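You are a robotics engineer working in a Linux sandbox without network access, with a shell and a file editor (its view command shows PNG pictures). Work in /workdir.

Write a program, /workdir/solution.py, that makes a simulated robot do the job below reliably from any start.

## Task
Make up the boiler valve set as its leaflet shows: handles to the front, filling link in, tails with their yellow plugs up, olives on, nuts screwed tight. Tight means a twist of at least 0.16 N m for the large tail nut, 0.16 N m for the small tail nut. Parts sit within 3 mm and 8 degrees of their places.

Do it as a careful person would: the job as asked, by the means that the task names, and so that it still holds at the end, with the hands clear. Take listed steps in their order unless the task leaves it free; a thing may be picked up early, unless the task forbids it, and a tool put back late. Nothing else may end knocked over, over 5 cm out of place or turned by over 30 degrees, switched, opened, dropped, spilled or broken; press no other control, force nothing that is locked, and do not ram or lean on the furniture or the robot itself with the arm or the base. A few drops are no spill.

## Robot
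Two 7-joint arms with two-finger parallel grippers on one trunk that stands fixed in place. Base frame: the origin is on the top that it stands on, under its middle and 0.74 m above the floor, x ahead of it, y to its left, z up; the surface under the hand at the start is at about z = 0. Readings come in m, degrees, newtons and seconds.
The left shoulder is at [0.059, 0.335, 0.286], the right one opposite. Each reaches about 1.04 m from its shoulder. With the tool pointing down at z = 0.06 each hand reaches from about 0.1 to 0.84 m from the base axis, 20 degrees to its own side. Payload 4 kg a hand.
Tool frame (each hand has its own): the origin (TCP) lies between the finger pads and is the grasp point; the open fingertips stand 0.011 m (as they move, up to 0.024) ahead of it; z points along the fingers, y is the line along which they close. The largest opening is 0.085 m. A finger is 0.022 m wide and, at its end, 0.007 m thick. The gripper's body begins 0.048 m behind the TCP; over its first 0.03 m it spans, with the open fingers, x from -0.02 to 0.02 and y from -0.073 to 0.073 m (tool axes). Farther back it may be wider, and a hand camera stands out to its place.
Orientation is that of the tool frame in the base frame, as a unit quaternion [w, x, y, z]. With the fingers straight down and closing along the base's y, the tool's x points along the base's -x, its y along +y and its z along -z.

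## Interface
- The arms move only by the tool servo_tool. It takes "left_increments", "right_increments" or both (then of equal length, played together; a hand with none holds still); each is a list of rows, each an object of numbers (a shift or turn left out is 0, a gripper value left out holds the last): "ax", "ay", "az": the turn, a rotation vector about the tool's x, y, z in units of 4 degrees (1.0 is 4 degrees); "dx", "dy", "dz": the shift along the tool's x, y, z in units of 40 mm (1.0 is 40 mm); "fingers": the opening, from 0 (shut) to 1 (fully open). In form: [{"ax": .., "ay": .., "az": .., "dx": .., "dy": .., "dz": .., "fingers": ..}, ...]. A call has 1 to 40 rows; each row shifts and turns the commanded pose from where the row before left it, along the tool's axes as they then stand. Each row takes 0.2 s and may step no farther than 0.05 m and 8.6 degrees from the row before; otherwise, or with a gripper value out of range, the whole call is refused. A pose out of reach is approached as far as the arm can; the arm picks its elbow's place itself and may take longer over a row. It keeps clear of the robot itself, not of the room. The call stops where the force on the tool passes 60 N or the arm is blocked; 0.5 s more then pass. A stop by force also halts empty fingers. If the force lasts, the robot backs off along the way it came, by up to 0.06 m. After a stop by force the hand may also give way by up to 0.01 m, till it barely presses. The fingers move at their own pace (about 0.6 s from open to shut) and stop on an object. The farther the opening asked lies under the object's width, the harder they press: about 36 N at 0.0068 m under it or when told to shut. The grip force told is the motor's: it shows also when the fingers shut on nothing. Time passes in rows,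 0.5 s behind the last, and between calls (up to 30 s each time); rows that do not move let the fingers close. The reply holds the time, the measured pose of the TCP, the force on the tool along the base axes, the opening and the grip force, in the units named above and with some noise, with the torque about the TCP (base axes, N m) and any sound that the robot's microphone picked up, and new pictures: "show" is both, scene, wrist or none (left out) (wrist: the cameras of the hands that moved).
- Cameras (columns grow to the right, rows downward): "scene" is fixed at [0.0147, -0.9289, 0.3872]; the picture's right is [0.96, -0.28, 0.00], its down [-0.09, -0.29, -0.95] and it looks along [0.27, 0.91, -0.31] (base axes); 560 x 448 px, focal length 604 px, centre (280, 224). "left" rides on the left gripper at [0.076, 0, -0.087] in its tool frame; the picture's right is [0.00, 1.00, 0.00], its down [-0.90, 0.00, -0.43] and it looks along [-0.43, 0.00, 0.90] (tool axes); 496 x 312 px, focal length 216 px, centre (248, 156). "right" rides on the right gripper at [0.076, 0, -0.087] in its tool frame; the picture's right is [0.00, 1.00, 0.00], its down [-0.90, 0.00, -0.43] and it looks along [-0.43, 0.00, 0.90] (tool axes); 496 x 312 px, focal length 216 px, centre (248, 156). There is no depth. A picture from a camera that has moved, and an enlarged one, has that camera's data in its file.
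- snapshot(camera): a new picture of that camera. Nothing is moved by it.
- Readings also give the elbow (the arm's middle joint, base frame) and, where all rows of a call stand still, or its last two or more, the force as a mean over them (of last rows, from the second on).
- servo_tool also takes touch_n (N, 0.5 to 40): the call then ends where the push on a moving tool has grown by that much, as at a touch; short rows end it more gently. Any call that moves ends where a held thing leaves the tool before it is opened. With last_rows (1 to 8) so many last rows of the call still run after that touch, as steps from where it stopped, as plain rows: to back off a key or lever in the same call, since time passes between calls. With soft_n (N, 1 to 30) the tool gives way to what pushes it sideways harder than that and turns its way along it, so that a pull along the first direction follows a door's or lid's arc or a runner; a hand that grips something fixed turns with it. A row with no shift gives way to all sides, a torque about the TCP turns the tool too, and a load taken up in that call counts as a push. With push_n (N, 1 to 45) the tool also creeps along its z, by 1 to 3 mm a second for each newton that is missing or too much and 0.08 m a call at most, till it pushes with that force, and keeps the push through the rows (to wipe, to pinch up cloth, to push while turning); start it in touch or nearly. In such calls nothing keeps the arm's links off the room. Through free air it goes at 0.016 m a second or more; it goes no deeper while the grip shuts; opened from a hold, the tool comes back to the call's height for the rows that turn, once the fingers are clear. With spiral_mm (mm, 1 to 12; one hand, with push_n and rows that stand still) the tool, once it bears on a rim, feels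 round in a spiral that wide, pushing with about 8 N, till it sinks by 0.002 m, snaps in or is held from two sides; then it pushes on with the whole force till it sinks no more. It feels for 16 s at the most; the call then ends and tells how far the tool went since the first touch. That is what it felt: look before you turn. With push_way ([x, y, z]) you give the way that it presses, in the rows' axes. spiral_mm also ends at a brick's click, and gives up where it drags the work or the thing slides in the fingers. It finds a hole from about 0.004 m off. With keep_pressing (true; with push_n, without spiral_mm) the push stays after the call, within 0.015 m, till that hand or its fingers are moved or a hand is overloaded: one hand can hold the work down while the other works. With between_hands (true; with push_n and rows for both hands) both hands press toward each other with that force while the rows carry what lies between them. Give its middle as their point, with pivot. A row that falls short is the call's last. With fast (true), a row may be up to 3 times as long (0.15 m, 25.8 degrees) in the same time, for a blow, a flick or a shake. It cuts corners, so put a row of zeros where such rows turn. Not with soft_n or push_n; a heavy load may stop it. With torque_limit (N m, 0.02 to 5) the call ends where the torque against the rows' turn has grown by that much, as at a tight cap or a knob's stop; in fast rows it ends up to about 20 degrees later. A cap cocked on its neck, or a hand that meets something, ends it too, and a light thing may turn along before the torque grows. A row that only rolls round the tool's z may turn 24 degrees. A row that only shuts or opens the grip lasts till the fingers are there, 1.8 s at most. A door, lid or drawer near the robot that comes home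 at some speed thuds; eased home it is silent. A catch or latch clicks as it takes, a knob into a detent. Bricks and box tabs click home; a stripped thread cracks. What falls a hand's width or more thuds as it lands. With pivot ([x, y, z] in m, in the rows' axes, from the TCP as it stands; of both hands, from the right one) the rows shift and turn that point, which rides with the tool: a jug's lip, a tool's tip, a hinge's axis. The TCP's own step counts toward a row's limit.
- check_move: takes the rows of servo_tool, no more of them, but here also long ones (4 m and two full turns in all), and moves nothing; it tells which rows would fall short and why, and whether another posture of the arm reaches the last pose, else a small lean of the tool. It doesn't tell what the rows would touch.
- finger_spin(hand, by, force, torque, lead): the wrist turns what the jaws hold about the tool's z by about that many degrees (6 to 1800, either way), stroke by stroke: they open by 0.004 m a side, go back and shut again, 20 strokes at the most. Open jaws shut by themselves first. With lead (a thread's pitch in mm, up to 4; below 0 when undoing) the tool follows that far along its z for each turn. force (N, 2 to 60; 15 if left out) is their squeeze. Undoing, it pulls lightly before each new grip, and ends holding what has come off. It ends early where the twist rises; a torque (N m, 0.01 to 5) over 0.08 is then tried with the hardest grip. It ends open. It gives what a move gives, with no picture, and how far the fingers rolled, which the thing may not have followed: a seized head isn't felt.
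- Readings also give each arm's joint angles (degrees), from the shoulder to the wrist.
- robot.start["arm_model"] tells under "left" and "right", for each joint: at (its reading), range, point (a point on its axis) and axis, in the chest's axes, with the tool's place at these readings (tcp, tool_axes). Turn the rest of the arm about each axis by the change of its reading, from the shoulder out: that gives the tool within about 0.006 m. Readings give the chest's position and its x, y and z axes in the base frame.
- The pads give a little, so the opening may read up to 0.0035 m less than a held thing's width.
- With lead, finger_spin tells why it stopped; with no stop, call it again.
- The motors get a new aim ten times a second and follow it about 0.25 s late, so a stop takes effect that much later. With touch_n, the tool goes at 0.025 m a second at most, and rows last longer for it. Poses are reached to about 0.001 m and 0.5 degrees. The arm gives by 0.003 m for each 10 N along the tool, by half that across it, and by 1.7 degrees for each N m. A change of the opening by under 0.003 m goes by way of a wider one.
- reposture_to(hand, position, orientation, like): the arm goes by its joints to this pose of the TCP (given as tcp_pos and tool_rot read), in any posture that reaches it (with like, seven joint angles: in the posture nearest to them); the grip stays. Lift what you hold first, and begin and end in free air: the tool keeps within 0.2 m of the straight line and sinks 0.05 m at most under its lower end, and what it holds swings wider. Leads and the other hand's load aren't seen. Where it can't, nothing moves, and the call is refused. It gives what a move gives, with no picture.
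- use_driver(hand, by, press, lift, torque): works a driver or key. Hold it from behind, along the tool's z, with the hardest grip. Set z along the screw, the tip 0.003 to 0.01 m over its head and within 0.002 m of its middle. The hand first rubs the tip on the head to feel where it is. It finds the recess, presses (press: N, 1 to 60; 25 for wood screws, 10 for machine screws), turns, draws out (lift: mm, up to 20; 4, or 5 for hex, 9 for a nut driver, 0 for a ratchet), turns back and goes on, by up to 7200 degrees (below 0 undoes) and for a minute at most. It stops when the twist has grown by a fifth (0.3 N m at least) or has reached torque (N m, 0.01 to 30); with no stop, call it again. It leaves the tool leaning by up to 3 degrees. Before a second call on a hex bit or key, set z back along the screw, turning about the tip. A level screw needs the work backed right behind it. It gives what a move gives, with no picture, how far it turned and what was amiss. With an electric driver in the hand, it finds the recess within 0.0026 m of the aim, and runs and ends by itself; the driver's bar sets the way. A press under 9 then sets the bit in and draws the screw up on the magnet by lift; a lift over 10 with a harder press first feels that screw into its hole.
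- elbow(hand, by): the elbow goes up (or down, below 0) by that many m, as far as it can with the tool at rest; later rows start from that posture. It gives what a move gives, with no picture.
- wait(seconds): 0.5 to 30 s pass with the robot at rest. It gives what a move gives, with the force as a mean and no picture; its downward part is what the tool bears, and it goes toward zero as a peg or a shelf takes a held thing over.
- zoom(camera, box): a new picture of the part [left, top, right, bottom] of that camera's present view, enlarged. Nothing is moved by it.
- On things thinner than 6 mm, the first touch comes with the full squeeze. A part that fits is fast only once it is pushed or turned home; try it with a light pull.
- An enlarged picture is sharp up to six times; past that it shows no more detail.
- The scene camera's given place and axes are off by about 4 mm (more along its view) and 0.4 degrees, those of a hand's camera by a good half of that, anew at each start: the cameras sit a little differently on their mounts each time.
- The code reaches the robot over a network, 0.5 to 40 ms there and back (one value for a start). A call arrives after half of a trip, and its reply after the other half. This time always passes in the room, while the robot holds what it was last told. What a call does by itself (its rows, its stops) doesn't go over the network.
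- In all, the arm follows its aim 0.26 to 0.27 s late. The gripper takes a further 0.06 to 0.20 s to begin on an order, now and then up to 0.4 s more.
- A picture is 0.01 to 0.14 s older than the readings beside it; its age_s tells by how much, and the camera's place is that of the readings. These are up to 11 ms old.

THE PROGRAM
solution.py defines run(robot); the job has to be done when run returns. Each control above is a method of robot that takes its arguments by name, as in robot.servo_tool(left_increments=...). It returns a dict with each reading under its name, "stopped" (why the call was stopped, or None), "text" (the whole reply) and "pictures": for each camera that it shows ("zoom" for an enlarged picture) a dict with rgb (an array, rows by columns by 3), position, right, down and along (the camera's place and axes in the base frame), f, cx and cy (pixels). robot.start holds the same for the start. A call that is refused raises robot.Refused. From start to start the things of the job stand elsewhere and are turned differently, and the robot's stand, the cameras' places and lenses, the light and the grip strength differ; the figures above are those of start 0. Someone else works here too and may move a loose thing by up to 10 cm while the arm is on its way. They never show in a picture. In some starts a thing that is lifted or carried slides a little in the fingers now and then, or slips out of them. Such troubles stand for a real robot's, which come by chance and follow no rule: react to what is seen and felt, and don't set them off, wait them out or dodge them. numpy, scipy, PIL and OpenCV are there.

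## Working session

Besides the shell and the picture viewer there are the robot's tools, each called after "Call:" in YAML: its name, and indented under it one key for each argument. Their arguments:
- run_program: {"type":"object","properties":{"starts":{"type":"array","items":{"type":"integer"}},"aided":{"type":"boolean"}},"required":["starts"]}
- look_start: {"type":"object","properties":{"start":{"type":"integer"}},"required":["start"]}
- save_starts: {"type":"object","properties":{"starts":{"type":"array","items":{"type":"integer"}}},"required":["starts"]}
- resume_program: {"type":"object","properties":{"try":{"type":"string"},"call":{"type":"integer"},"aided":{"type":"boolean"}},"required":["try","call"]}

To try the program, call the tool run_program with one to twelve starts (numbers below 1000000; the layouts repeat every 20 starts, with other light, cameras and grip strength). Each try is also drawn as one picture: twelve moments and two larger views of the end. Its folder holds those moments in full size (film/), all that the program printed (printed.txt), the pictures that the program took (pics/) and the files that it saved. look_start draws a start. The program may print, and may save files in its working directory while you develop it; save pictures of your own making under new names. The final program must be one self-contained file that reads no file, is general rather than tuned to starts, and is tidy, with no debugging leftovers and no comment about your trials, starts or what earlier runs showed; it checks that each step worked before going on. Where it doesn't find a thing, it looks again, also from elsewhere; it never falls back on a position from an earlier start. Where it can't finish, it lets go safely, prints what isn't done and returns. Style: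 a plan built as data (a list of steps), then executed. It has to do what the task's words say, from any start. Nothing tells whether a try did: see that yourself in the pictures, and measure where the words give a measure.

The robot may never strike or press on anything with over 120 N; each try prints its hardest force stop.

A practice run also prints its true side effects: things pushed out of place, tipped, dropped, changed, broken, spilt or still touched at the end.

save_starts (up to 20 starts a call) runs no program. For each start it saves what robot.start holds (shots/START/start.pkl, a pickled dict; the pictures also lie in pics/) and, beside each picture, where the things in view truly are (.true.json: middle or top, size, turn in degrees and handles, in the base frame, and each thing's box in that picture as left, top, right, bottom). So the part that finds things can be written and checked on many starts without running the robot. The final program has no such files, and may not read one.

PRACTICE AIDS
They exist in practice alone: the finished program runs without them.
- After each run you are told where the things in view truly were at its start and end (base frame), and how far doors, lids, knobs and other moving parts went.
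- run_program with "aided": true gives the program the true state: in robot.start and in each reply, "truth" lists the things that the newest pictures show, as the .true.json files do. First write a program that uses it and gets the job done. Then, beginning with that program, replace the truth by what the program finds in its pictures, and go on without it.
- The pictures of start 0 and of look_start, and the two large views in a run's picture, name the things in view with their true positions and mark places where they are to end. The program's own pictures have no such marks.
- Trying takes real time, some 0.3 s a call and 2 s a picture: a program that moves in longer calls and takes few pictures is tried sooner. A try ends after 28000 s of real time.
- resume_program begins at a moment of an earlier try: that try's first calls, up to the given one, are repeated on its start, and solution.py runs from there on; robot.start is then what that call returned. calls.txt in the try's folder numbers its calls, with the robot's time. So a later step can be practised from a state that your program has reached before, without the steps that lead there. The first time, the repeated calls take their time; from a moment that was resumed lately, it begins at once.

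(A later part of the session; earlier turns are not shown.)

```bash
cd /workdir && sed -n 331,640p parts/60_job.py; cat droptest.py dropplan.py build.py
```

```text
        top = tcp + axes @ self.hold.place - UP * (least + most) / 2 * MM
        view = arm.close_up(top, 0.045 if part.family == "link" else 0.025)
        best, score = match([view], outline_of(part), lambda rows: (top - rows * MM * UP, (axes @ self.hold.axes)[None]),
                            [(most - least) / 2])
        self.debug("slide", arm, part, None, (best[0] + (least + most) / 2, score))
        if score > 0.33:
            self.hold.place = axes.T @ (top - best[0] * MM * UP - tcp)
        return score > 0.33

    def rescue_grip(self, arm, part, seen):
        """The best grip on a fallen part: with room, unlike those that failed, and leaning so as to turn it upright."""
        axis = seen.axes[:, 2]
        yaws = (seen.yaw + np.arange(0, 360, {"link": 180, "nut": 60}.get(part.family, 30)) if abs(axis[2]) > 0.95
                else (bearing(axis), bearing(axis) + 180))
        options = []
        for yaw, pitch in product(yaws, range(-28, 55, 2)):
            if not arm.reaches(seen.top, yaw, pitch):
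                continue
            needed = standing_pitch(axis @ down(yaw, pitch))
            short = abs(needed - np.clip(needed, *LEANS[part.family]))
            for rank, grip in enumerate(fallen_grips(part, seen, down(yaw, pitch))):
                cost = (45 + 10 * rank if short else needed ** 2 / 125) if part.tall else short * (1 + 4 * (part is LINK))
                cost += pitch ** 2 / 125 + abs(wrap(yaw - arm.outward(seen.top))) / 20
                cost += sum(70 * np.exp(-(grip.unlike(other) / 0.018) ** 2) for other in self.failures(seen.top))
                room = self.room(grip.place, grip.axes, opening_for(grip))
                if room > -0.01:
                    options.append((cost + 8 * max(0, 4 - room / MM), grip))
        return min(options, key=lambda option: option[0])[1] if options else None

    def rescue(self, arm, part, seen):
        """Takes a fallen part to the bench and turns it upright there, or nearer to that. False if it is out of reach."""
        grip = self.rescue_grip(arm, part, seen)
        if grip is None:
            return False
        bench = self.bench(arm, seen.top)
        approach = grip.place - grip.axes[:, 2] * 0.04
        arm.cross(at_height(approach, CROSSING), grip.axes, opening_for(grip))
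        self.debug("rescue", arm, part, None, (grip.place * 1000, round(bearing(grip.axes[:, 0])), round(np.degrees(np.arcsin(grip.axes[2, 0])))))
        self.take(arm, part, seen.top, seen.axes, grip, approach)
        self.set_down(arm, bench)
        return True

    def set_down(self, arm, bench):
        """Puts the held part on the bench as nearly upright as the hand can lean; a long one stands or else lies flat."""
        part, axis = self.hold.part, self.hold.axes[:, 2]
        needed = standing_pitch(axis)
        pitch, yaws = np.clip(needed, *LEANS[part.family]), arm.yaw + np.arange(-180, 180, 10)
        if part.tall and abs(needed - pitch) > 2:
            pitch, yaws = needed - 90 * np.sign(needed), [90 * arm.way * np.sign(needed)]
        upright = abs(down(0, pitch)[2] @ axis)
        middle = at_height(bench, upright * part.length / 2 + np.sqrt(max(0, 1 - upright ** 2)) * part.width / 2)

        def pose(yaw):
            return middle - down(yaw, pitch) @ (self.hold.place - axis * part.length / 2), down(yaw, pitch)

        def cost(yaw):
            cramped = max(0, 0.01 - self.room(*pose(yaw), arm.width + 0.02)) / MM
            return 1000 * (not arm.reaches(pose(yaw)[0], yaw, pitch)) + 20 * cramped + abs(wrap(yaw - arm.yaw))

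        rest, axes = pose(min(yaws, key=cost))
        self.carry(arm, rest + UP * (0.05 if part.handle and upright < 0.9 else 0.025), axes, part.waiting + part.length + 0.03)
        arm.move(rest - UP * 0.008, step=0.003, touch_n=3)
        self.debug("set down", arm, part, self.hold, (round(needed), round(bearing(axes[:, 0])), (arm.tcp - rest) * 1000))
        self.hold = None
        self.note_fall(part, bench)
        width = arm.width
        arm.play([], width + 0.004, rest=3)
        arm.fingers(width + 0.02)
        self.withdraw(arm)

    def withdraw(self, arm):
        """Draws the fingers back from what is between them, and takes the hand up."""
        arm.move(arm.aim[0] - arm.aim[1][:, 2] * 0.045, step=0.015)
        arm.move(at_height(arm.aim[0], max(arm.aim[0][2], 0.22)), step=0.025)

    def let_go(self, arm, part):
        """After trouble: sets a part that is still held down on the bench, and takes the hand up."""
        arm.aim, self.surveys = arm.pose(), {}
        arm.play([], rest=3)
        if self.hold and fits_fingers(part, arm.width):
            if not arm.move(arm.aim[0] + UP * max(0.0, 0.225 - arm.aim[0][2]), step=0.005, touch_n=15):
                self.check_hold(arm)
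                self.set_down(arm, self.bench(arm))
        if self.hold:
            self.hold = None
            self.note_fall(part, arm.tcp)
        if arm.tcp[2] < 0.215:
            if arm.reading("gripper_force") > 8:
                arm.fingers(arm.width + 0.01)
            self.withdraw(arm)

    # fitting

    def target(self, step):
        """The middle of the opening or the top that takes this step's part, and its outline."""
        if step.part.family == "link":
            middle = (self.jig.hole(2) + self.jig.hole(3)) / 2 + heading(self.jig.yaw) * PORT_BEHIND
            return at_height(middle, PORT_TOP), joined(rings(*PORT_RIM).moved((0, y, 0)) for y in (-0.033, 0.033))
        height, outline = self.tops[step.station]
        return at_height(self.jig.hole(step.station), height), outline

    def pose_over(self, point, gap, yaw):
        """The hand's pose that holds the part upright with its foot this far above the point."""
        axes = turn(UP, yaw) @ self.hold.axes.T
        return point + UP * (self.hold.part.length + gap) - axes @ self.hold.place, axes

    def sight_target(self, arm, step):
        """Brings the part near its place and looks at that closely. Gives the place and the yaw for the part."""
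        part = step.part
        clear = 0.14 if part.tall else max(0.115, *(height for height, _ in self.tops)) + 0.012
        for again in (False, True):
            if again:
                self.find_jig(arm)
            point, outline = self.target(step)
            yaw = self.jig.yaw + 90 * (part.family == "nut")
            place, axes = self.pose_over(at_height(point - heading(yaw) * 0.04, clear), 0, yaw)
            self.carry(arm, place, axes, place[2])
            view = arm.close_up(point, 0.05 if part.family == "link" else 0.025)
            point, seen_yaw, score = match_level([view], outline, point, 0.006, self.jig.yaw, 4 * (part.family == "link"))
            self.debug("target", arm, part, self.hold, (point * 1000, seen_yaw, score))
            if score > 0.4:
                yaw = seen_yaw if part.family == "link" else yaw
                arm.move(*self.pose_over(at_height(point, clear), 0, yaw))
                return point, yaw
        raise Trouble(f"the place for the {part.name} is not to be seen")

    def fit(self, arm, step):
        """Lowers the held part into its place; where it meets the rim, tries again a little to one side."""
        part = step.part
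        point, yaw = self.sight_target(arm, step)
        depth = point[2] + part.length - part.fitted
        on_tail = part.family in ("olive", "nut")
        for nudge in NUDGES:
            self.check_hold(arm)
            if not self.measure_slide(arm) and on_tail and nudge.any():
                raise Trouble(f"the {part.name} sits askew in the fingers")
            arm.move(*self.pose_over(point, 0.014, yaw), step=0.01)
            hover, axes = self.pose_over(point + turn(UP, yaw) @ nudge, 0.005, yaw)
            arm.move(hover + UP * MM, step=0.004)
            arm.settle(hover, axes, 0.4 * MM)
            self.debug("hover", arm, part, self.hold)
            for force in (5, 8, 12):
                poses = [arm.aim]
                if part.family == "olive" and force == 5:
                    poses += arm.line(arm.aim[0] - UP * 0.016, step=1.2 * MM)
                poses += arm.line(at_height(arm.aim[0], hover[2] - depth - 0.008), step=0.003, start=poses[-1])
                arm.play(poses[1:], touch_n=force)
                self.check_hold(arm)
                sunk = hover[2] - 0.005 - arm.tcp[2]
                self.debug("down", arm, part, None, (depth - sunk) * 1000)
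                if sunk < 0.004 or depth - sunk < (0.009 if on_tail else 0.002):
                    break
            if depth - sunk < (0.012 if on_tail else 0.004):
                self.hold = None
                arm.fingers(part.width + 0.008)
                return point, yaw
            arm.move(at_height(arm.aim[0], hover[2] + 0.006), step=0.005, touch_n=15)
        raise Trouble(f"the {part.name} does not go home")

    def is_seated(self, arm, step, point):
        """Whether a look from above shows the valve, link or tail standing home over this point."""
        part = step.part
        top = at_height(point, part.fitted)
        axes = down(self.jig.yaw + 90 * (part.family == "link"))
        place = top - axes @ LOOK_POINT
        arm.move(at_height(arm.aim[0], max(arm.aim[0][2], place[2])), step=0.02)
        arm.travel(place, axes, arm.aim[0][2], part.width + 0.02)
        found = recognise(arm.close_up(top, 0.045), part, top, self.jig.yaw, 0.008)
        self.debug("seated", arm, part, None, found and ((found[0] - top) * 1000, found[1] - self.jig.yaw))
        return bool(found) and apart(found[0], top) < (0.005 if part.family == "tail" else 0.002) and (
            abs(wrap(found[1] - self.jig.yaw)) < 7)

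    def feels(self, arm, part, point):
        """Whether the fingers, which stand astride the tail under this point, feel the olive or nut round its foot."""
        grip = at_height(point, 0.1075 if part.family == "olive" else 0.111) - arm.aim[1][:, 2] * fingertip(part.width)
        arm.move(grip, step=0.005, touch_n=5)
        felt = fits_fingers(part, arm.fingers(0))
        self.debug("felt", arm, part, None, felt)
        if felt and part.family == "nut":
            arm.play(arm.rolling(arm.yaw - 35, 5), rest=1, torque_limit=TORQUES[0])
        arm.fingers(part.width + 0.008)
        arm.move(at_height(arm.aim[0], 0.205), step=0.02)
        return felt

    def found_in_place(self, arm, step):
        """After trouble at the jig: the place and yaw of the step's part if it is there after all, else None."""
        part = step.part
        point, outline = self.target(step)
        if part.family not in ("olive", "nut"):
            axes = down(self.jig.yaw + 90 * (part.family == "link"))
            arm.cross(at_height(point, CROSSING), axes, part.width + 0.02)
            return (point, self.jig.yaw) if self.is_seated(arm, step, point) else None
        arm.cross(point + UP * 0.055, down(self.jig.yaw), part.width + 0.01)
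        point, _, score = match_level([arm.close_up(point, 0.025)], outline, point, 0.006)
        if score < 0.4:
            self.find_jig(arm)
            raise Trouble(f"the place for the {part.name} is not to be seen")
        axes = down(self.jig.yaw, -20 * (part.family == "olive"))
        arm.move(at_height(point - axes[:, 2] * fingertip(part.width), arm.aim[0][2]), axes)
        return (point, arm.yaw) if self.feels(arm, part, point) else None

    def tighten(self, arm, part, top, yaw):
        """Screws the nut down stroke by stroke, with the tail between the fingers, and then slowly up to the torque."""
        opening, turned, met, torques = part.width + 0.006, 0.0, False, list(TORQUES)
        while torques:
            slow = met or turned > RUN_DOWN - 30
            start = self.jig.yaw + 100 if slow else arm.outward(top) + 120
            start += wrap(yaw - start, 60)
            high = top - UP * (PALM - 0.028)
            arm.play(arm.line(high, down(yaw), step=0.015), opening)
            arm.play(arm.rolling(start) + arm.line(top - UP * (PALM - 0.005), start=(high, down(start)), step=0.012))
            arm.settle(top - UP * (PALM - 0.002), down(start), 0.6 * MM)
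            arm.move(at_height(arm.aim[0], arm.aim[0][2] + top[2] - PALM - 1.5 * MM * slow - arm.tcp[2]))
            arm.fingers(0)
            end = start - (100 if slow else min(240, RUN_DOWN - turned))
            stop = arm.play(arm.rolling(end, 3 if slow else 20), rest=1, torque_limit=torques.pop(0) if slow else TORQUES[0])
            met, on_nut, yaw = "torque" in (stop or ""), arm.width > part.width - 0.003, arm.yaw
            turned += start - yaw
            self.debug("stroke", arm, part, None, (round(turned), (stop or "")[:70]))
            arm.fingers(opening)
            if slow and met and on_nut:
                break
        else:
            raise Trouble(f"the {part.name} does not come tight")
        arm.move(at_height(top, 0.205), step=0.02)
        point = at_height(top, NUT_TIGHT_TOP)
        place, _, score = match_level([arm.close_up(point, 0.025)], outline_of(part), point, 0.005)
        self.debug("tight", arm, part, None, ((place - point) * 1000, score))
        if score > 0.3 and apart(place, point) > 2 * MM:
            raise Trouble(f"the {part.name} binds before it is down")

    # the steps

    def attempt(self, arm, step, thorough):
        part = step.part
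        self.take_turn(arm)
        placed = self.found_in_place(arm, step) if step in self.in_doubt else None
        self.in_doubt.discard(step)
        if not placed:
            self.pick(arm, part, *self.find(arm, part, thorough))
            placed = self.fit(arm, step)
            if not (part.family == "nut" or (self.feels(arm, part, placed[0]) if part.family == "olive"
                                             else self.is_seated(arm, step, placed[0]))):
                self.note_fall(part, placed[0])
                raise Trouble(f"the {part.name} is not in its place")
        if part.family == "nut":
            self.tighten(arm, part, *placed)
        elif part.tall:
            self.tops[step.station] = (part.fitted, outline_of(part))

    def carry_out(self, step, thorough):
        """Does the step, and again as long as it fails and the part is to be had. True if it is done."""
        arm = self.left if step.part.family == "valve" or step.part is LINK and thorough else self.right
        self.failed = []
        for _ in range(ATTEMPTS if thorough else ATTEMPTS // 2):
            try:
                self.attempt(arm, step, thorough)
                return True
            except Trouble as trouble:
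                print(f"{step}: {trouble}")
                self.debug("trouble", arm, step.part, None, trouble)
                if apart(arm.tcp, self.jig.hole(step.station)) < 0.08:
                    self.in_doubt.add(step)
                self.recover(arm, step.part)
                if isinstance(trouble, Missing):
                    break
        return False

    def recover(self, arm, part):
        for _ in range(3):
            try:
                return self.let_go(arm, part)
            except Trouble as trouble:
                print(f"while letting go: {trouble}")


def run(robot):
    """Works through the plan. Within one of the leaflet's stages, a step whose part has gone astray waits till last."""
    job = Job(robot)
    left_to_do = list(PLAN)
    try:
        for arm in (job.right, job.left):
            job.get_ready(arm)
        for family, stage in groupby(PLAN, key=lambda step: step.part.family):
            for thorough, step in product((False, True, True), stage):
                if step in left_to_do and job.carry_out(step, thorough):
                    left_to_do.remove(step)
            if any(step.part.family == family for step in left_to_do):
                break
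    except Trouble as trouble:
        print(trouble)
    for arm in (job.left, job.right):
        try:
            job.park(arm)
        except Trouble as trouble:
            print(trouble)
    print("Not done: " + ", ".join(map(str, left_to_do)) if left_to_do else "The valve set is made up.")
"""dev: the whole job with deliberate drops, to exercise the recovery"""
from devrun import *
import re
class Enough(Exception): pass
def run(robot):
    n=int(re.search(r'start(\d+)',os.getcwd()).group(1)); rng=np.random.default_rng(n)
    from dropplan import schedule, LIMIT
    plan=schedule(n,rng); drops=bool(plan)
    robot=instrument(robot); t0=time.time()
    sight,carry,dbg=main.Job.sight_target,main.Job.carry_out,main.Job.debug
    def state(part):
        return [(np.round(np.array(t['centre'])*1000).astype(int).tolist(),t['tilt']) for t in robot.truth if t['name']==part_name(part)]
    def debug(self,tag,arm,part,hold,extra=None):
        dbg(self,tag,arm,part,hold,extra)
        if tag in('strays','rescue'): robot.P('      truth',state(part))
        if robot.n>LIMIT: raise Enough()
    def sight_target(self,arm,step):
        k=[s is step for s in main.PLAN].index(True)
        if k in plan:
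            mode=plan.pop(k); p=step.part
            z=arm.aim[0][2]+rng.uniform(0.02,0.11)
            if mode=='odd' and not p.tall: z=arm.aim[0][2]+0.035
            arm.move(at_height(arm.aim[0],z),step=0.02)
            if mode=='odd':
                if p.tall: arm.move(arm.aim[0]+np.r_[rng.normal(size=2)*0.008,0],arm.aim[1]@turn((0,1,0),-rng.uniform(8,25)))
                elif p.family=='link': arm.move(arm.aim[0]+np.r_[0.02,0,0],arm.aim[1]@turn((1,0,0),rng.choice([-28,28])))
                elif p.family=='nut':
                    arm.move(arm.aim[0]+np.r_[0.03,0,0.03]); arm.move(arm.aim[0],down(90,50))
                else: arm.move(arm.aim[0]+np.r_[rng.uniform(-0.0,0.06),rng.uniform(-0.06,0.06),0.02])
            if mode=='off': arm.move(np.r_[arm.aim[0][0]+rng.uniform(0.03,0.06),self.origin[1]+arm.way*rng.uniform(0.15,0.165),z+0.03*p.tall])
            arm.play([(arm.aim[0]+UP*0.02,arm.aim[1])],p.width+0.005,rest=4); arm.move(arm.aim[0]+UP*0.03); arm.fingers(0)
            robot.P('DROP',k,p.name,mode,round(z,3)); drop[p]=robot.n
            raise Trouble('dropped')
        return sight(self,arm,step)
    notes=[]; drop={}
    def carry_out(self,step,thorough):
        n0=robot.n; ok=carry(self,step,thorough)
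        if thorough or not ok or drop.get(step.part,0)>n0: notes.append(f"{''.join(w[0] for w in step.part.name.split())}{step.station}{'T' if thorough else ''}:{'ok' if ok else 'no'}@{n0}+{robot.n-n0}")
        return ok
    main.Job.debug=debug
    if drops:
        main.Job.sight_target=sight_target; main.Job.carry_out=carry_out
        main.Job.tighten=lambda self,arm,part,top,yaw: arm.move(at_height(top,0.205),step=0.02)
        main.print=robot.P
    try: main.run(robot)
    except Exception as e:
        print('EXC',robot.n,repr(e)[:200]); robot.P(traceback.format_exc())
    print(*notes,'calls',robot.n,'real %.0f'%(time.time()-t0),'cpu %.0f'%time.process_time())
LIMIT=1400
def schedule(n,rng):
    if n in (52,53): return {}
    k=n%5; v=[int(x) for x in rng.permutation(4)]; t=[5+x for x in v]; o=[9+int(x) for x in rng.permutation(4)]; u=[13+int(x) for x in rng.permutation(4)]
    return [{v[0]:'odd',v[1]:'plain',o[0]:'odd',u[0]:'odd'},
            {4:'odd',t[0]:'odd',t[1]:'plain',u[0]:'plain'},
            {o[0]:'off',o[1]:'plain',u[0]:'odd',u[1]:'odd',4:'plain'},
            {v[0]:'off',t[0]:'off',o[0]:'plain',4:'odd'},
            {v[0]:'odd',t[0]:'odd',o[0]:'odd',o[1]:'plain'}][k]
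import glob
src=''.join(open(f).read() for f in sorted(glob.glob('/workdir/parts/*.py')))
open('/workdir/main.py','w').write(src)
```

```bash
cd /workdir && cat devrun.py hist.py dbg.sh lg.sh sh.py; ls runs | tr '\n' ' ' | cut -c1-2500
```

```text
"""dev wrapper: records views, logs truth"""
from exp import *
import main, time, traceback
def part_name(p): return {'valve':lambda:f"{p.name.split()[0]} {p.colour}-handled valve",'tail':lambda:p.name.split()[0]+' plugged copper tail','olive':lambda:p.name.split()[0]+' tail olive','nut':lambda:p.name.split()[0]+' tail nut','link':lambda:'filling link'}[p.family]()
def instrument(robot):
    robot=Rec(robot); out=open('dbg.txt','w'); cnt=[0]
    def P(*a): print(*a,file=out); out.flush()
    robot.P=P
    def nearest(p,at):
        c=[t for t in robot.truth or [] if t['name']==part_name(p)]
        return min(c,key=lambda t:np.linalg.norm(np.array(t['centre'])-at)) if c else None
    def wrapv(name):
        f=getattr(main.Arm,name)
        def g(self,*a,**k):
            v=f(self,*a,**k); cnt[0]+=1; v.truth=robot.truth; v.mount=self.mount; keep(v,f'{robot.n:04d}{self.side[0]}'); return v
        setattr(main.Arm,name,g)
    wrapv('picture'); wrapv('close_up')
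    def debug(self,tag,arm,part,hold,extra=None):
        s=f'#{robot.n} t{arm.shared["reply"]["time_s"]:.0f} {part.name} {tag} w{arm.width*1000:.1f} F{arm.reading("force")} {"" if extra is None else extra}'
        if tag in('gripped','hover') and robot.truth is not None:
            arm.close_up(arm.tcp+arm.axes@np.array([0,0,0.025]),0.05)
        if hold is not None and tag in('gripped','hover','target'):
            top=arm.tcp+arm.axes@hold.place; t=nearest(part,top)
            if t:
                c=np.r_[t['centre'][:2],t['foot_top_z'][1]-0.010*(part.family=='link')]
                if part.family=='valve': c=c+heading(t['yaw']+90)*(0.0045 if 'red' in t['name'] else -0.008)
                s+=f" err{np.round((c-top)*1000,1)} yaw{t['yaw']} tilt{t['tilt']}"
        P(s)
    main.Job.debug=debug
    return robot
def run(robot):
    robot=instrument(robot); t0=time.time()
    try: main.run(robot)
    except Exception as e:
        print('EXC',robot.n,repr(e)[:300]); robot.P(traceback.format_exc())
    print('calls',robot.n,'real %.0f'%(time.time()-t0),'cpu %.0f'%time.process_time())
import sys,glob,pickle,numpy as np
run,key=sys.argv[1],sys.argv[2]; last=None
seen={}
for f in sorted(glob.glob(f'runs/{run}/v/*.pkl')):
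    T=pickle.load(open(f,'rb')).get('truth') or []
    for t in T:
        if key in t['name']:
            k=(t['name'],tuple(np.round(np.array(t['centre'])/0.004).astype(int)),round(t['tilt']/15))
            if k not in seen: seen[k]=[f[-9:-4],f[-9:-4],t]
            seen[k][1]=f[-9:-4]
for k,(a,b,t) in seen.items(): print(a,b,t['name'],t['centre'],t['yaw'],t['tilt'])
#!/bin/bash
sed -E 's/np.float64\(([-0-9.]{1,5})[0-9e-]*\)/\1/g; s/([0-9]\.[0-9]{2})[0-9]+/\1/g; s/array//g; s/  +/ /g; s/ F\[[^]]*\]//; s/ t[0-9]+ / /; s/(large|small) (red |blue )?(valve|tail|olive|nut) //; s/filling link //; s/([0-9]{2,3})\.[0-9]* ?([],])/\1\2/g; s/\(\[ ?/[/g; s/\]\)/]/g; s/the (left|right) arm did not get through: stopped in row [0-9]+ .(left|right) hand.: //' runs/$1/dbg.txt | cut -c1-${2:-170}
#!/bin/bash
# lg.sh run from to
sed -n "${2},${3}p" runs/$1/log.txt | sed -E "s/ q\[[^]]*\]//; s/'hand': '[a-z]*', //; s/'position'.*'like': \[[^]]*\]//; s/servo_ //; s/; the commanded pose now.*got//; s/stopped in row/STOP/" | cut -c1-${4:-190}
import sys,glob
from exp import *
run,a,b=sys.argv[1],int(sys.argv[2]),int(sys.argv[3]); cols=int(sys.argv[4]) if len(sys.argv)>4 else 3
fs=[f for f in sorted(glob.glob(f'runs/{run}/v/*.pkl')) if a<=int(f[-9:-5])<=b][:9]
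show([load(f).rgb for f in fs],'tmp/a.png',cols,0.8,[f[-9:-4] for f in fs])
002_start0 003_start0 004_start0 005_start0 006_start0 007_start0 008_start0 009_start0 010_start0 011_start0 012_start0 013_start0 014_start0 015_start0 016_start0 017_start0 018_start0 019_start1 019_start2 019_start3 019_start4 019_start5 019_start6 020_start3 021_start3 021_start7 022_start3 022_start7 023_start3 023_start7 023_start8 023_start9 024_start8 025_start3 025_start8 025_start9 026_start10 026_start11 026_start12 026_start13 026_start14 026_start15 026_start16 026_start17 026_start18 026_start19 026_start24 026_start27 027_start0 027_start1 027_start2 027_start3 027_start4 027_start5 027_start6 027_start8 028_start20 028_start33 029_start21 029_start22 029_start23 029_start25 030_start0 030_start12 030_start15 030_start17 030_start18 030_start3 030_start6 030_start9 031_start40 031_start41 031_start42 031_start43 031_start44 031_start45 031_start46 031_start47 031_start48 031_start49 031_start50 031_start51 032_start52 032_start53 032_start54 032_start55 032_start56 032_start57 032_start58 032_start59 032_start60 032_start61 032_start62 032_start63 
```

View /workdir/start0/pics/000_scene.png

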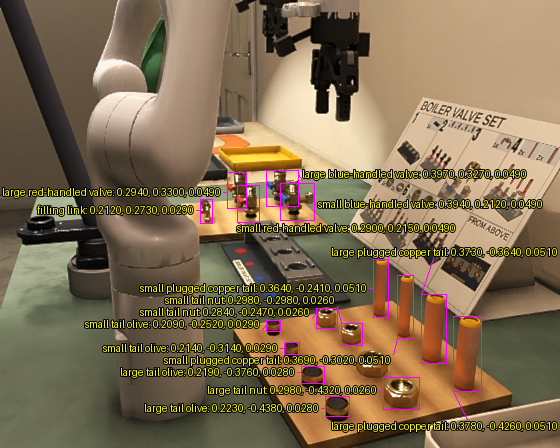

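```bash
cd /workdir && grep -il "left the tool" runs/0{23,26,28,29,31,32}_*/log.txt | while read f; do echo == $f; grep -n -i "left the tool" $f | sed -E "s/ q\[[^]]*\]//" | cut -c1-200; done 2>/dev/null | head -90
```

```text
== runs/023_start7/log.txt
140:#140 182.9 servo_ l n6  p[447.4, 380.4, 210.0] F[-0.2, 0.4, 0.2] T[0.0, 0.0, 0.01] w0.0 g18.8 J[-4, 17, 4, 105, -1, 58, 13] stopped in row 6 (left hand): the held thing left the tool; the commande
== runs/023_start9/log.txt
375:#375 449.6 servo_ r n2  p[301.8, 29.2, 217.0] F[-0.3, 0.8, -0.4] T[0.0, -0.02, 0.0] w0.1 g31.1 J[28, 32, -33, 88, 5, 73, -60] stopped in row 2 (right hand): the held thing left the tool; the comma
== runs/026_start11/log.txt
156:#156 202.2 servo_ l n6  p[375.8, 431.9, 192.5] F[-0.2, 0.1, 0.1] T[0.02, -0.04, -0.01] w0.1 g24.1 J[-18, 12, 1, 117, 0, 51, 19] stopped in row 6 (left hand): the held thing left the tool; the comm
604:#604 698.7 servo_ r n9  p[301.2, -225.6, 166.3] F[-0.8, 0.3, 0.3] T[0.0, -0.02, -0.03] w0.1 g24.3 J[6, 7, -19, 130, 4, 43, -10] stopped in row 7 (right hand): the held thing left the tool; the com
== runs/026_start12/log.txt
580:#580 736.9 servo_ r n9  p[313.9, -367.9, 98.3] F[-0.9, 0.0, 0.0] T[-0.02, -0.03, 0.0] w0.0 g36.0 J[-9, 17, 0, 136, -1, 29, -19] stopped in row 4 (right hand): the held thing left the tool; the com
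608:#608 770.7 servo_ r n9  p[295.8, -316.5, 163.6] F[0.0, -0.5, 0.5] T[0.0, -0.02, 0.01] w0.0 g33.9 J[24, 7, 26, 131, -7, 48, -16] stopped in row 7 (right hand): the held thing left the tool; the com
== runs/026_start13/log.txt
663:#663 850.2 servo_ r n9  p[362.1, -412.5, 155.9] F[0.1, 0.0, 0.0] T[-0.03, -0.02, 0.05] w0.0 g30.4 J[-2, 13, 16, 124, -5, 43, -12] stopped in row 7 (right hand): the held thing left the tool; the c
== runs/026_start14/log.txt
595:#595 752.3 servo_ r n5  p[305.9, -424.3, 64.7] F[0.5, 0.0, 0.5] T[0.0, 0.0, 0.01] w0.0 g21.3 J[-23, 23, -1, 139, 1, 18, -8] stopped in row 2 (right hand): the held thing left the tool; the command
== runs/026_start17/log.txt
794:#794 1021.5 servo_ r n9  p[262.2, -422.2, 212.5] F[0.4, 0.0, 0.1] T[0.01, 0.0, 0.01] w0.0 g25.6 J[-32, 3, -6, 124, -1, 63, -7] stopped in row 9 (right hand): the held thing left the tool; the comm
== runs/028_start33/log.txt
211:#211 286.2 servo_ r n12  p[629.0, -378.2, 197.4] F[-0.4, -0.5, -3.8] T[0.01, -0.01, 0.01] w0.0 g24.7 J[-1, 40, 8, 68, -6, 72, 9] stopped in row 8 (right hand): the held thing left the tool; the co
== runs/029_start22/log.txt
268:#268 341.9 servo_ r n7  p[385.6, -248.6, 209.1] F[-0.7, 0.5, 0.6] T[0.03, -0.03, 0.0] w0.0 g20.3 J[16, 10, 3, 115, -1, 54, -13] stopped in row 7 (right hand): the held thing left the tool; the com
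1019:#1019 1273.5 servo_ r n9  p[301.5, -244.3, 227.7] F[-1.0, -1.0, -0.7] T[0.03, -0.03, 0.0] w0.2 g18.4 J[2, 0, -17, 122, 0, 59, 4] stopped in row 9 (right hand): the held thing left the tool; the c
== runs/031_start41/log.txt
500:#500 600.2 servo_ r n7  p[299.5, -167.8, 216.9] F[1.1, 1.0, -0.7] T[-0.01, -0.01, 0.04] w0.3 g32.8 J[9, 19, -20, 107, -4, 73, -27] stopped in row 7 (right hand): the held thing left the tool; the 
501:#501 600.9 servo_ r n3  p[299.5, -167.9, 216.8] F[0.0, 0.0, -0.2] T[0.0, -0.03, -0.02] w0.3 g32.6 J[9, 19, -20, 107, -4, 73, -27] stopped in row 1 (right hand): the held thing left the tool; the c
== runs/031_start45/log.txt
271:#271 354.7 servo_ l n8  p[440.8, 372.2, 208.1] F[-0.6, -1.7, 0.2] T[0.01, 0.05, -0.03] w0.0 g26.4 J[-3, 16, 5, 107, -2, 56, 14] stopped in row 7 (left hand): the held thing left the tool; the comm
836:#836 1034.9 servo_ r n9  p[358.8, -437.3, 171.5] F[-0.4, 0.3, -0.5] T[0.02, 0.03, 0.01] w0.0 g29.2 J[5, 13, 30, 122, -9, 47, 37] stopped in row 8 (right hand): the held thing left the tool; the co
== runs/031_start47/log.txt
126:#126 204.5 servo_ l n19  p[632.4, 440.9, 207.1] F[-0.7, 1.0, -3.6] T[-0.15, -0.03, 0.0] w0.0 g28.0 J[-11, 48, 23, 57, -35, 89, -57] stopped in row 17 (left hand): the held thing left the tool; the
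322:#322 476.8 servo_ l n8  p[349.4, 270.1, 224.1] F[0.7, 0.9, 0.0] T[0.02, 0.0, 0.02] w0.0 g30.3 J[29, 4, 18, 120, -1, 56, -4] stopped in row 8 (left hand): the held thing left the tool; the commande
1063:#1063 1515.3 servo_ r n6  p[268.5, 331.9, 165.1] F[0.6, -0.5, 0.3] T[0.01, 0.02, 0.01] w0.0 g28.8 J[75, 57, 11, 41, -12, 77, 18] stopped in row 6 (right hand): the held thing left the tool; the c
== runs/031_start50/log.txt
1172:#1172 1559.7 servo_ r n9  p[302.0, 210.9, 51.2] F[-0.3, 2.3, 3.6] T[-0.23, 0.04, 0.01] w28.5 g0.9 J[73, 47, 19, 89, -36, 38, -121] stopped in row 3 (right hand): the held thing left the tool; the
== runs/031_start51/log.txt
128:#128 198.8 servo_ l n7  p[360.1, 313.7, 153.6] F[-0.3, -0.2, -0.4] T[-0.01, -0.07, 0.0] w34.4 g0.2 J[-3, 12, -6, 126, 2, 42, -7] stopped in row 5 (left hand): the held thing left the tool; the com
== runs/032_start53/log.txt
87:#87 136.4 servo_ l n15  p[331.6, 184.0, 217.9] F[-0.2, 0.3, 0.1] T[-0.09, 0.0, -0.03] w0.0 g21.9 J[16, 7, -13, 117, 2, 56, -37] stopped in row 11 (left hand): the held thing left the tool; the comm
111:#111 165.4 servo_ l n15  p[325.9, 164.9, 216.9] F[-0.3, -0.2, 0.4] T[0.0, -0.03, 0.0] w0.1 g21.5 J[20, 8, -13, 117, 3, 56, -41] stopped in row 12 (left hand): the held thing left the tool; the com
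349:#349 509.7 servo_ l n27  p[570.9, 394.8, 135.2] F[-0.4, 0.2, -0.2] T[0.01, 0.02, 0.02] w0.0 g21.4 J[-44, 58, -29, 72, -19, 76, 122] stopped in row 7 (left hand): the held thing left the tool; the 
446:#446 644.9 servo_ l n24  p[504.5, 263.3, 217.1] F[-0.4, -1.9, -0.9] T[0.23, 0.0, 0.01] w0.0 g20.1 J[32, 26, 35, 95, -16, 64, -80] stopped in row 13 (left hand): the held thing left the tool; the c
== runs/032_start58/log.txt
520:#520 757.3 servo_ l n4  p[603.8, 524.5, 56.1] F[-0.9, 0.2, 0.6] T[-0.01, -0.01, 0.02] w40.0 g0.1 J[-21, 59, 20, 63, -36, 76, -42] stopped in row 3 (left hand): the held thing left the tool; the co
== runs/032_start62/log.txt
798:#798 964.7 servo_ r n18  p[315.8, -335.3, 220.5] F[1.1, 0.6, -0.5] T[-0.03, 0.02, 0.03] w0.0 g27.3 J[-36, 2, -35, 123, 1, 57, 0] stopped in row 10 (right hand): the held thing left the tool; the c
== runs/032_start63/log.txt
264:#264 370.3 servo_ l n18  p[503.0, 173.0, 106.8] F[0.5, 0.4, 0.7] T[0.05, 0.03, 0.0] w0.2 g16.3 J[4, 36, -16, 100, 2, 44, 81] stopped in row 4 (left hand): the held thing left the tool; the command
```

```bash
cd /workdir && ./dbg.sh 032_start53 200 | head -70; cat exp.py | head -60
```

```text
#39 confirm w46.3 ([328, 381, 92], ([0.33, 0.38, 0.09], 10.0))
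#46 gripped w25.8 err[-0.4 -0.1 -0. ] yaw-80.0 tilt0
#49 carry w25.8 0.0
#52 target w25.8 ([335, 79, 50], -0.06, 0.69) err[-0.2 0.2 0.5] yaw-90.0 tilt0
#55 slide w25.8 (0.03, 0.51)
#64 hover w25.8 err[-0.6 -0.4 0.1] yaw-90.0 tilt0
#67 down w25.8 -0.43
#72 seated w46.7 ([-0.13, -0.49, 0. ], 0.74)
#77 confirm w43.7 ([348, 268, 92], ([0.35, 0.27, 0.09], 10.0))
#83 gripped w22.7 err[ 0.1 -0.2 0. ] yaw-80.0 tilt0
#86 carry w22.7 0.0
#87 trouble w0.0 the held thing left the tool; the commanded pose is now the measured one
#99 confirm w42.9 ([347, 267, 92], ([0.35, 0.27, 0.09], 10.64))
#107 gripped w22.6 err[-0.8 -0.1 0. ] yaw-79.0 tilt0
#110 carry w22.6 0.0
#111 trouble w0.1 the held thing left the tool; the commanded pose is now the measured one
#131 confirm w43.3 ([315, 152, 92], None)
#131 trouble w43.3 the small red valve is not to be seen standing on its board
#145 confirm w43.6 ([436, 282, 92], ([0.44, 0.28, 0.09], 9.80))
#149 gripped w22.7 err[ 0.8 0.2 -0. ] yaw-80.0 tilt1
#152 carry w22.7 0.0
#155 target w22.7 ([335, -53, 50], -0.06, 0.65) err[ 0.5 -0.4 0.3] yaw-90.0 tilt0
#158 slide w22.7 (-0.15, 0.62)
#167 hover w22.7 err[ 0.6 0.1 -0. ] yaw-90.0 tilt1
#170 down w22.7 -0.04
#175 seated w43.2 ([-0.36, -0.09, 0. ], -0.06)
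#180 confirm w46.1 ([416, 396, 92], ([0.42, 0.4 , 0.09], 10.24))
#187 gripped w26.1 err[ 0.1 -0.1 0. ] yaw-80.0 tilt0
#190 carry w26.1 0.0
#193 target w26.1 ([335, -119, 50], -0.06, 0.61) err[ 0.3 -0.4 0.1] yaw-90.0 tilt1
#196 slide w26.1 (-0.67, 0.63)
#201 hover w26.1 err[-0.3 0.4 -0.1] yaw-90.0 tilt0
#204 down w26.1 0.17
#209 seated w46.7 ([0.15, 0.52, 0. ], 0.13)
#224 strays w85.1 ([326, 165, 216], [([384, 154, 7.61], 108, 0.71)]
 truth [[359, 187, 23], 108)]
#239 examined w85.1 ([384, 153, 8.83], 108, 0.74)
#246 rescue w37.7 ([378, 164, 29], -59, 0)
 truth [[359, 187, 23], 108)]
#248 trouble w37.7 something is in the way of the small red valve
#266 strays w85.2 ([326, 165, 216], [([384, 153, 8.57], 108, 0.71)]
 truth [[359, 187, 23], 108)]
#281 examined w85.2 ([384, 153, 8.4 ], 108, 0.73)
#288 rescue w46.4 ([357, 198, 41], -59, 4)
 truth [[359, 187, 23], 108)]
#298 gripped w30.0 err[-28.6 29.6 45] yaw128.0 tilt107
#301 carry w30.0 0.0
#303 set down w30.0 (112, 90, [-1.59, -0.97, 5.67])
#322 strays w85.3 ([578, 349, 0. ], [([571, 395, 8.59], 97, 0.71)]
 truth [[575, 352, 17], 96)]
#337 examined w85.3 ([571, 395, 9.68], 96, 0.71)
#340 rescue w36.1 ([571, 395, 26], -91, 48)
 truth [[575, 352, 17], 96)]
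#345 gripped w21.9 err[ 3.4 -42.4 38] yaw-16.0 tilt97
#348 carry w19.3 0.0
#349 trouble w0.0 the held thing left the tool; the commanded pose is now the measured one
#366 strays w85.2 ([570, 394, 133], [([569, 397, 9.83], 96, 0.69)]
 truth [[574, 354, 17], 97)]
#381 examined w85.2 ([569, 398, 8.56], 97, 0.7)
#384 rescue w36.2 ([569, 397, 25], -92, 48)
 truth [[574, 354, 17], 97)]
#390 gripped w22.1 err[ 3.5 -42.8 39] yaw-17.0 tilt97
#393 carry w19.3 0.0
#395 set down w19.3 (-49, -121, [-2.25, -0.81, 5.45])
#414 strays w85.2 ([578, 349, 0. ], [([580, 357, 87], 1, 0.69)]
 truth [[583, 353, 44], 0)]
#429 examined w85.2 ([580, 357, 86], 0, 0.68)
#432 confirm w43.7 ([580, 357, 87], ([0.58, 0.36, 0.09], 118.8))
#442 gripped w22.5 err[ 0.8 -0.5 0. ] yaw28.0 tilt0
#445 carry w22.5 0.0
import sys; sys.path.insert(0,'/workdir')
from main import *
from rec import *
import json
np.set_printoptions(precision=2,suppress=True,linewidth=170)
def swing(a,p,y0,y1,pitch=0):
    n=max(1,int(np.ceil(abs(y1-y0)/90))); p0=a.aim[0]; poses=[]; s=a.aim
    for i in range(1,n+1):
        poses+=a.line(p0+(p-p0)*i/n,down(y0+(y1-y0)*i/n,pitch*i/n),start=s); s=poses[-1]
    a.play(poses,rest=1)
def setup(robot):
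    robot=Rec(robot); sh={'reply':robot.start}; L=Arm(robot,'left',sh); R=Arm(robot,'right',sh)
    m,jig=pickle.load(open('/workdir/cal0.pkl','rb')); L.mount=m['l']; R.mount=m['r']
    return robot,L,R,jig
def over(a,p,R,z=0.2,**k):
    a.move(at_height(a.aim[0],max(z,a.aim[0][2]))); a.move(at_height(p,z),R,**k)
def say(a,tag,ref=None):
    p,R=a.pose(); print(tag,(p-(0 if ref is None else ref))*1000,'F',a.reading('force'),'T',a.reading('ft_torque'),'w',a.width*1000,a.shared['reply']['stopped'] or '')
def side(robot,P,half,name):
    p=robot.start['pictures'].get('scene') or pickle.load(open('/workdir/shots/0/start.pkl','rb'))['pictures']['scene']
    d=P-p['position']; u=p['cx']+p['f']*(d@p['right'])/(d@p['along']); v=p['cy']+p['f']*(d@p['down'])/(d@p['along'])
    r=robot.zoom(camera='scene',box=[int(u-half),int(v-half*0.8),int(u+half),int(v+half*0.8)]); Image.fromarray(r['pictures']['zoom']['rgb']).save(name+'.png')
def draw(v,o,place,axes=np.eye(3),scale=2,im=None,col=(0,255,0)):
    im=cv2.resize(np.clip(v.rgb,0,255).astype(np.uint8),None,fx=scale,fy=scale,interpolation=cv2.INTER_CUBIC) if im is None else im
    for u in v.project(place+o.points@axes.T)*scale: cv2.circle(im,(int(u[0]),int(u[1])),1,col,-1)
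    return im
def profile(v,c,lo=0.003,hi=0.019):
    E=edge_field(v.rgb,1.0); rs=np.arange(lo,hi,0.00005); s=np.array([agreement(v,E,c+circle(r).points,circle(r).ways).mean() for r in rs])
    return ' '.join('%.2f:%.2f'%(rs[i]*1000,s[i]) for i in range(1,len(s)-1) if s[i]>s[i-1] and s[i]>=s[i+1] and s[i]>0.3)
def lean_for(a,p,yaw,least=0.268):
    for pitch in range(0,-50,-2):
        if np.linalg.norm(p-down(yaw,pitch)[:,2]*(WRIST_BACK+0.02)-a.shoulder)>least: return pitch
def tru(robot,*names):
    for t in robot.truth:
        if any(n in t['name'] for n in names): print('   ',t['name'],t['centre'],t['yaw'],t['tilt'],t['foot_top_z'])
```

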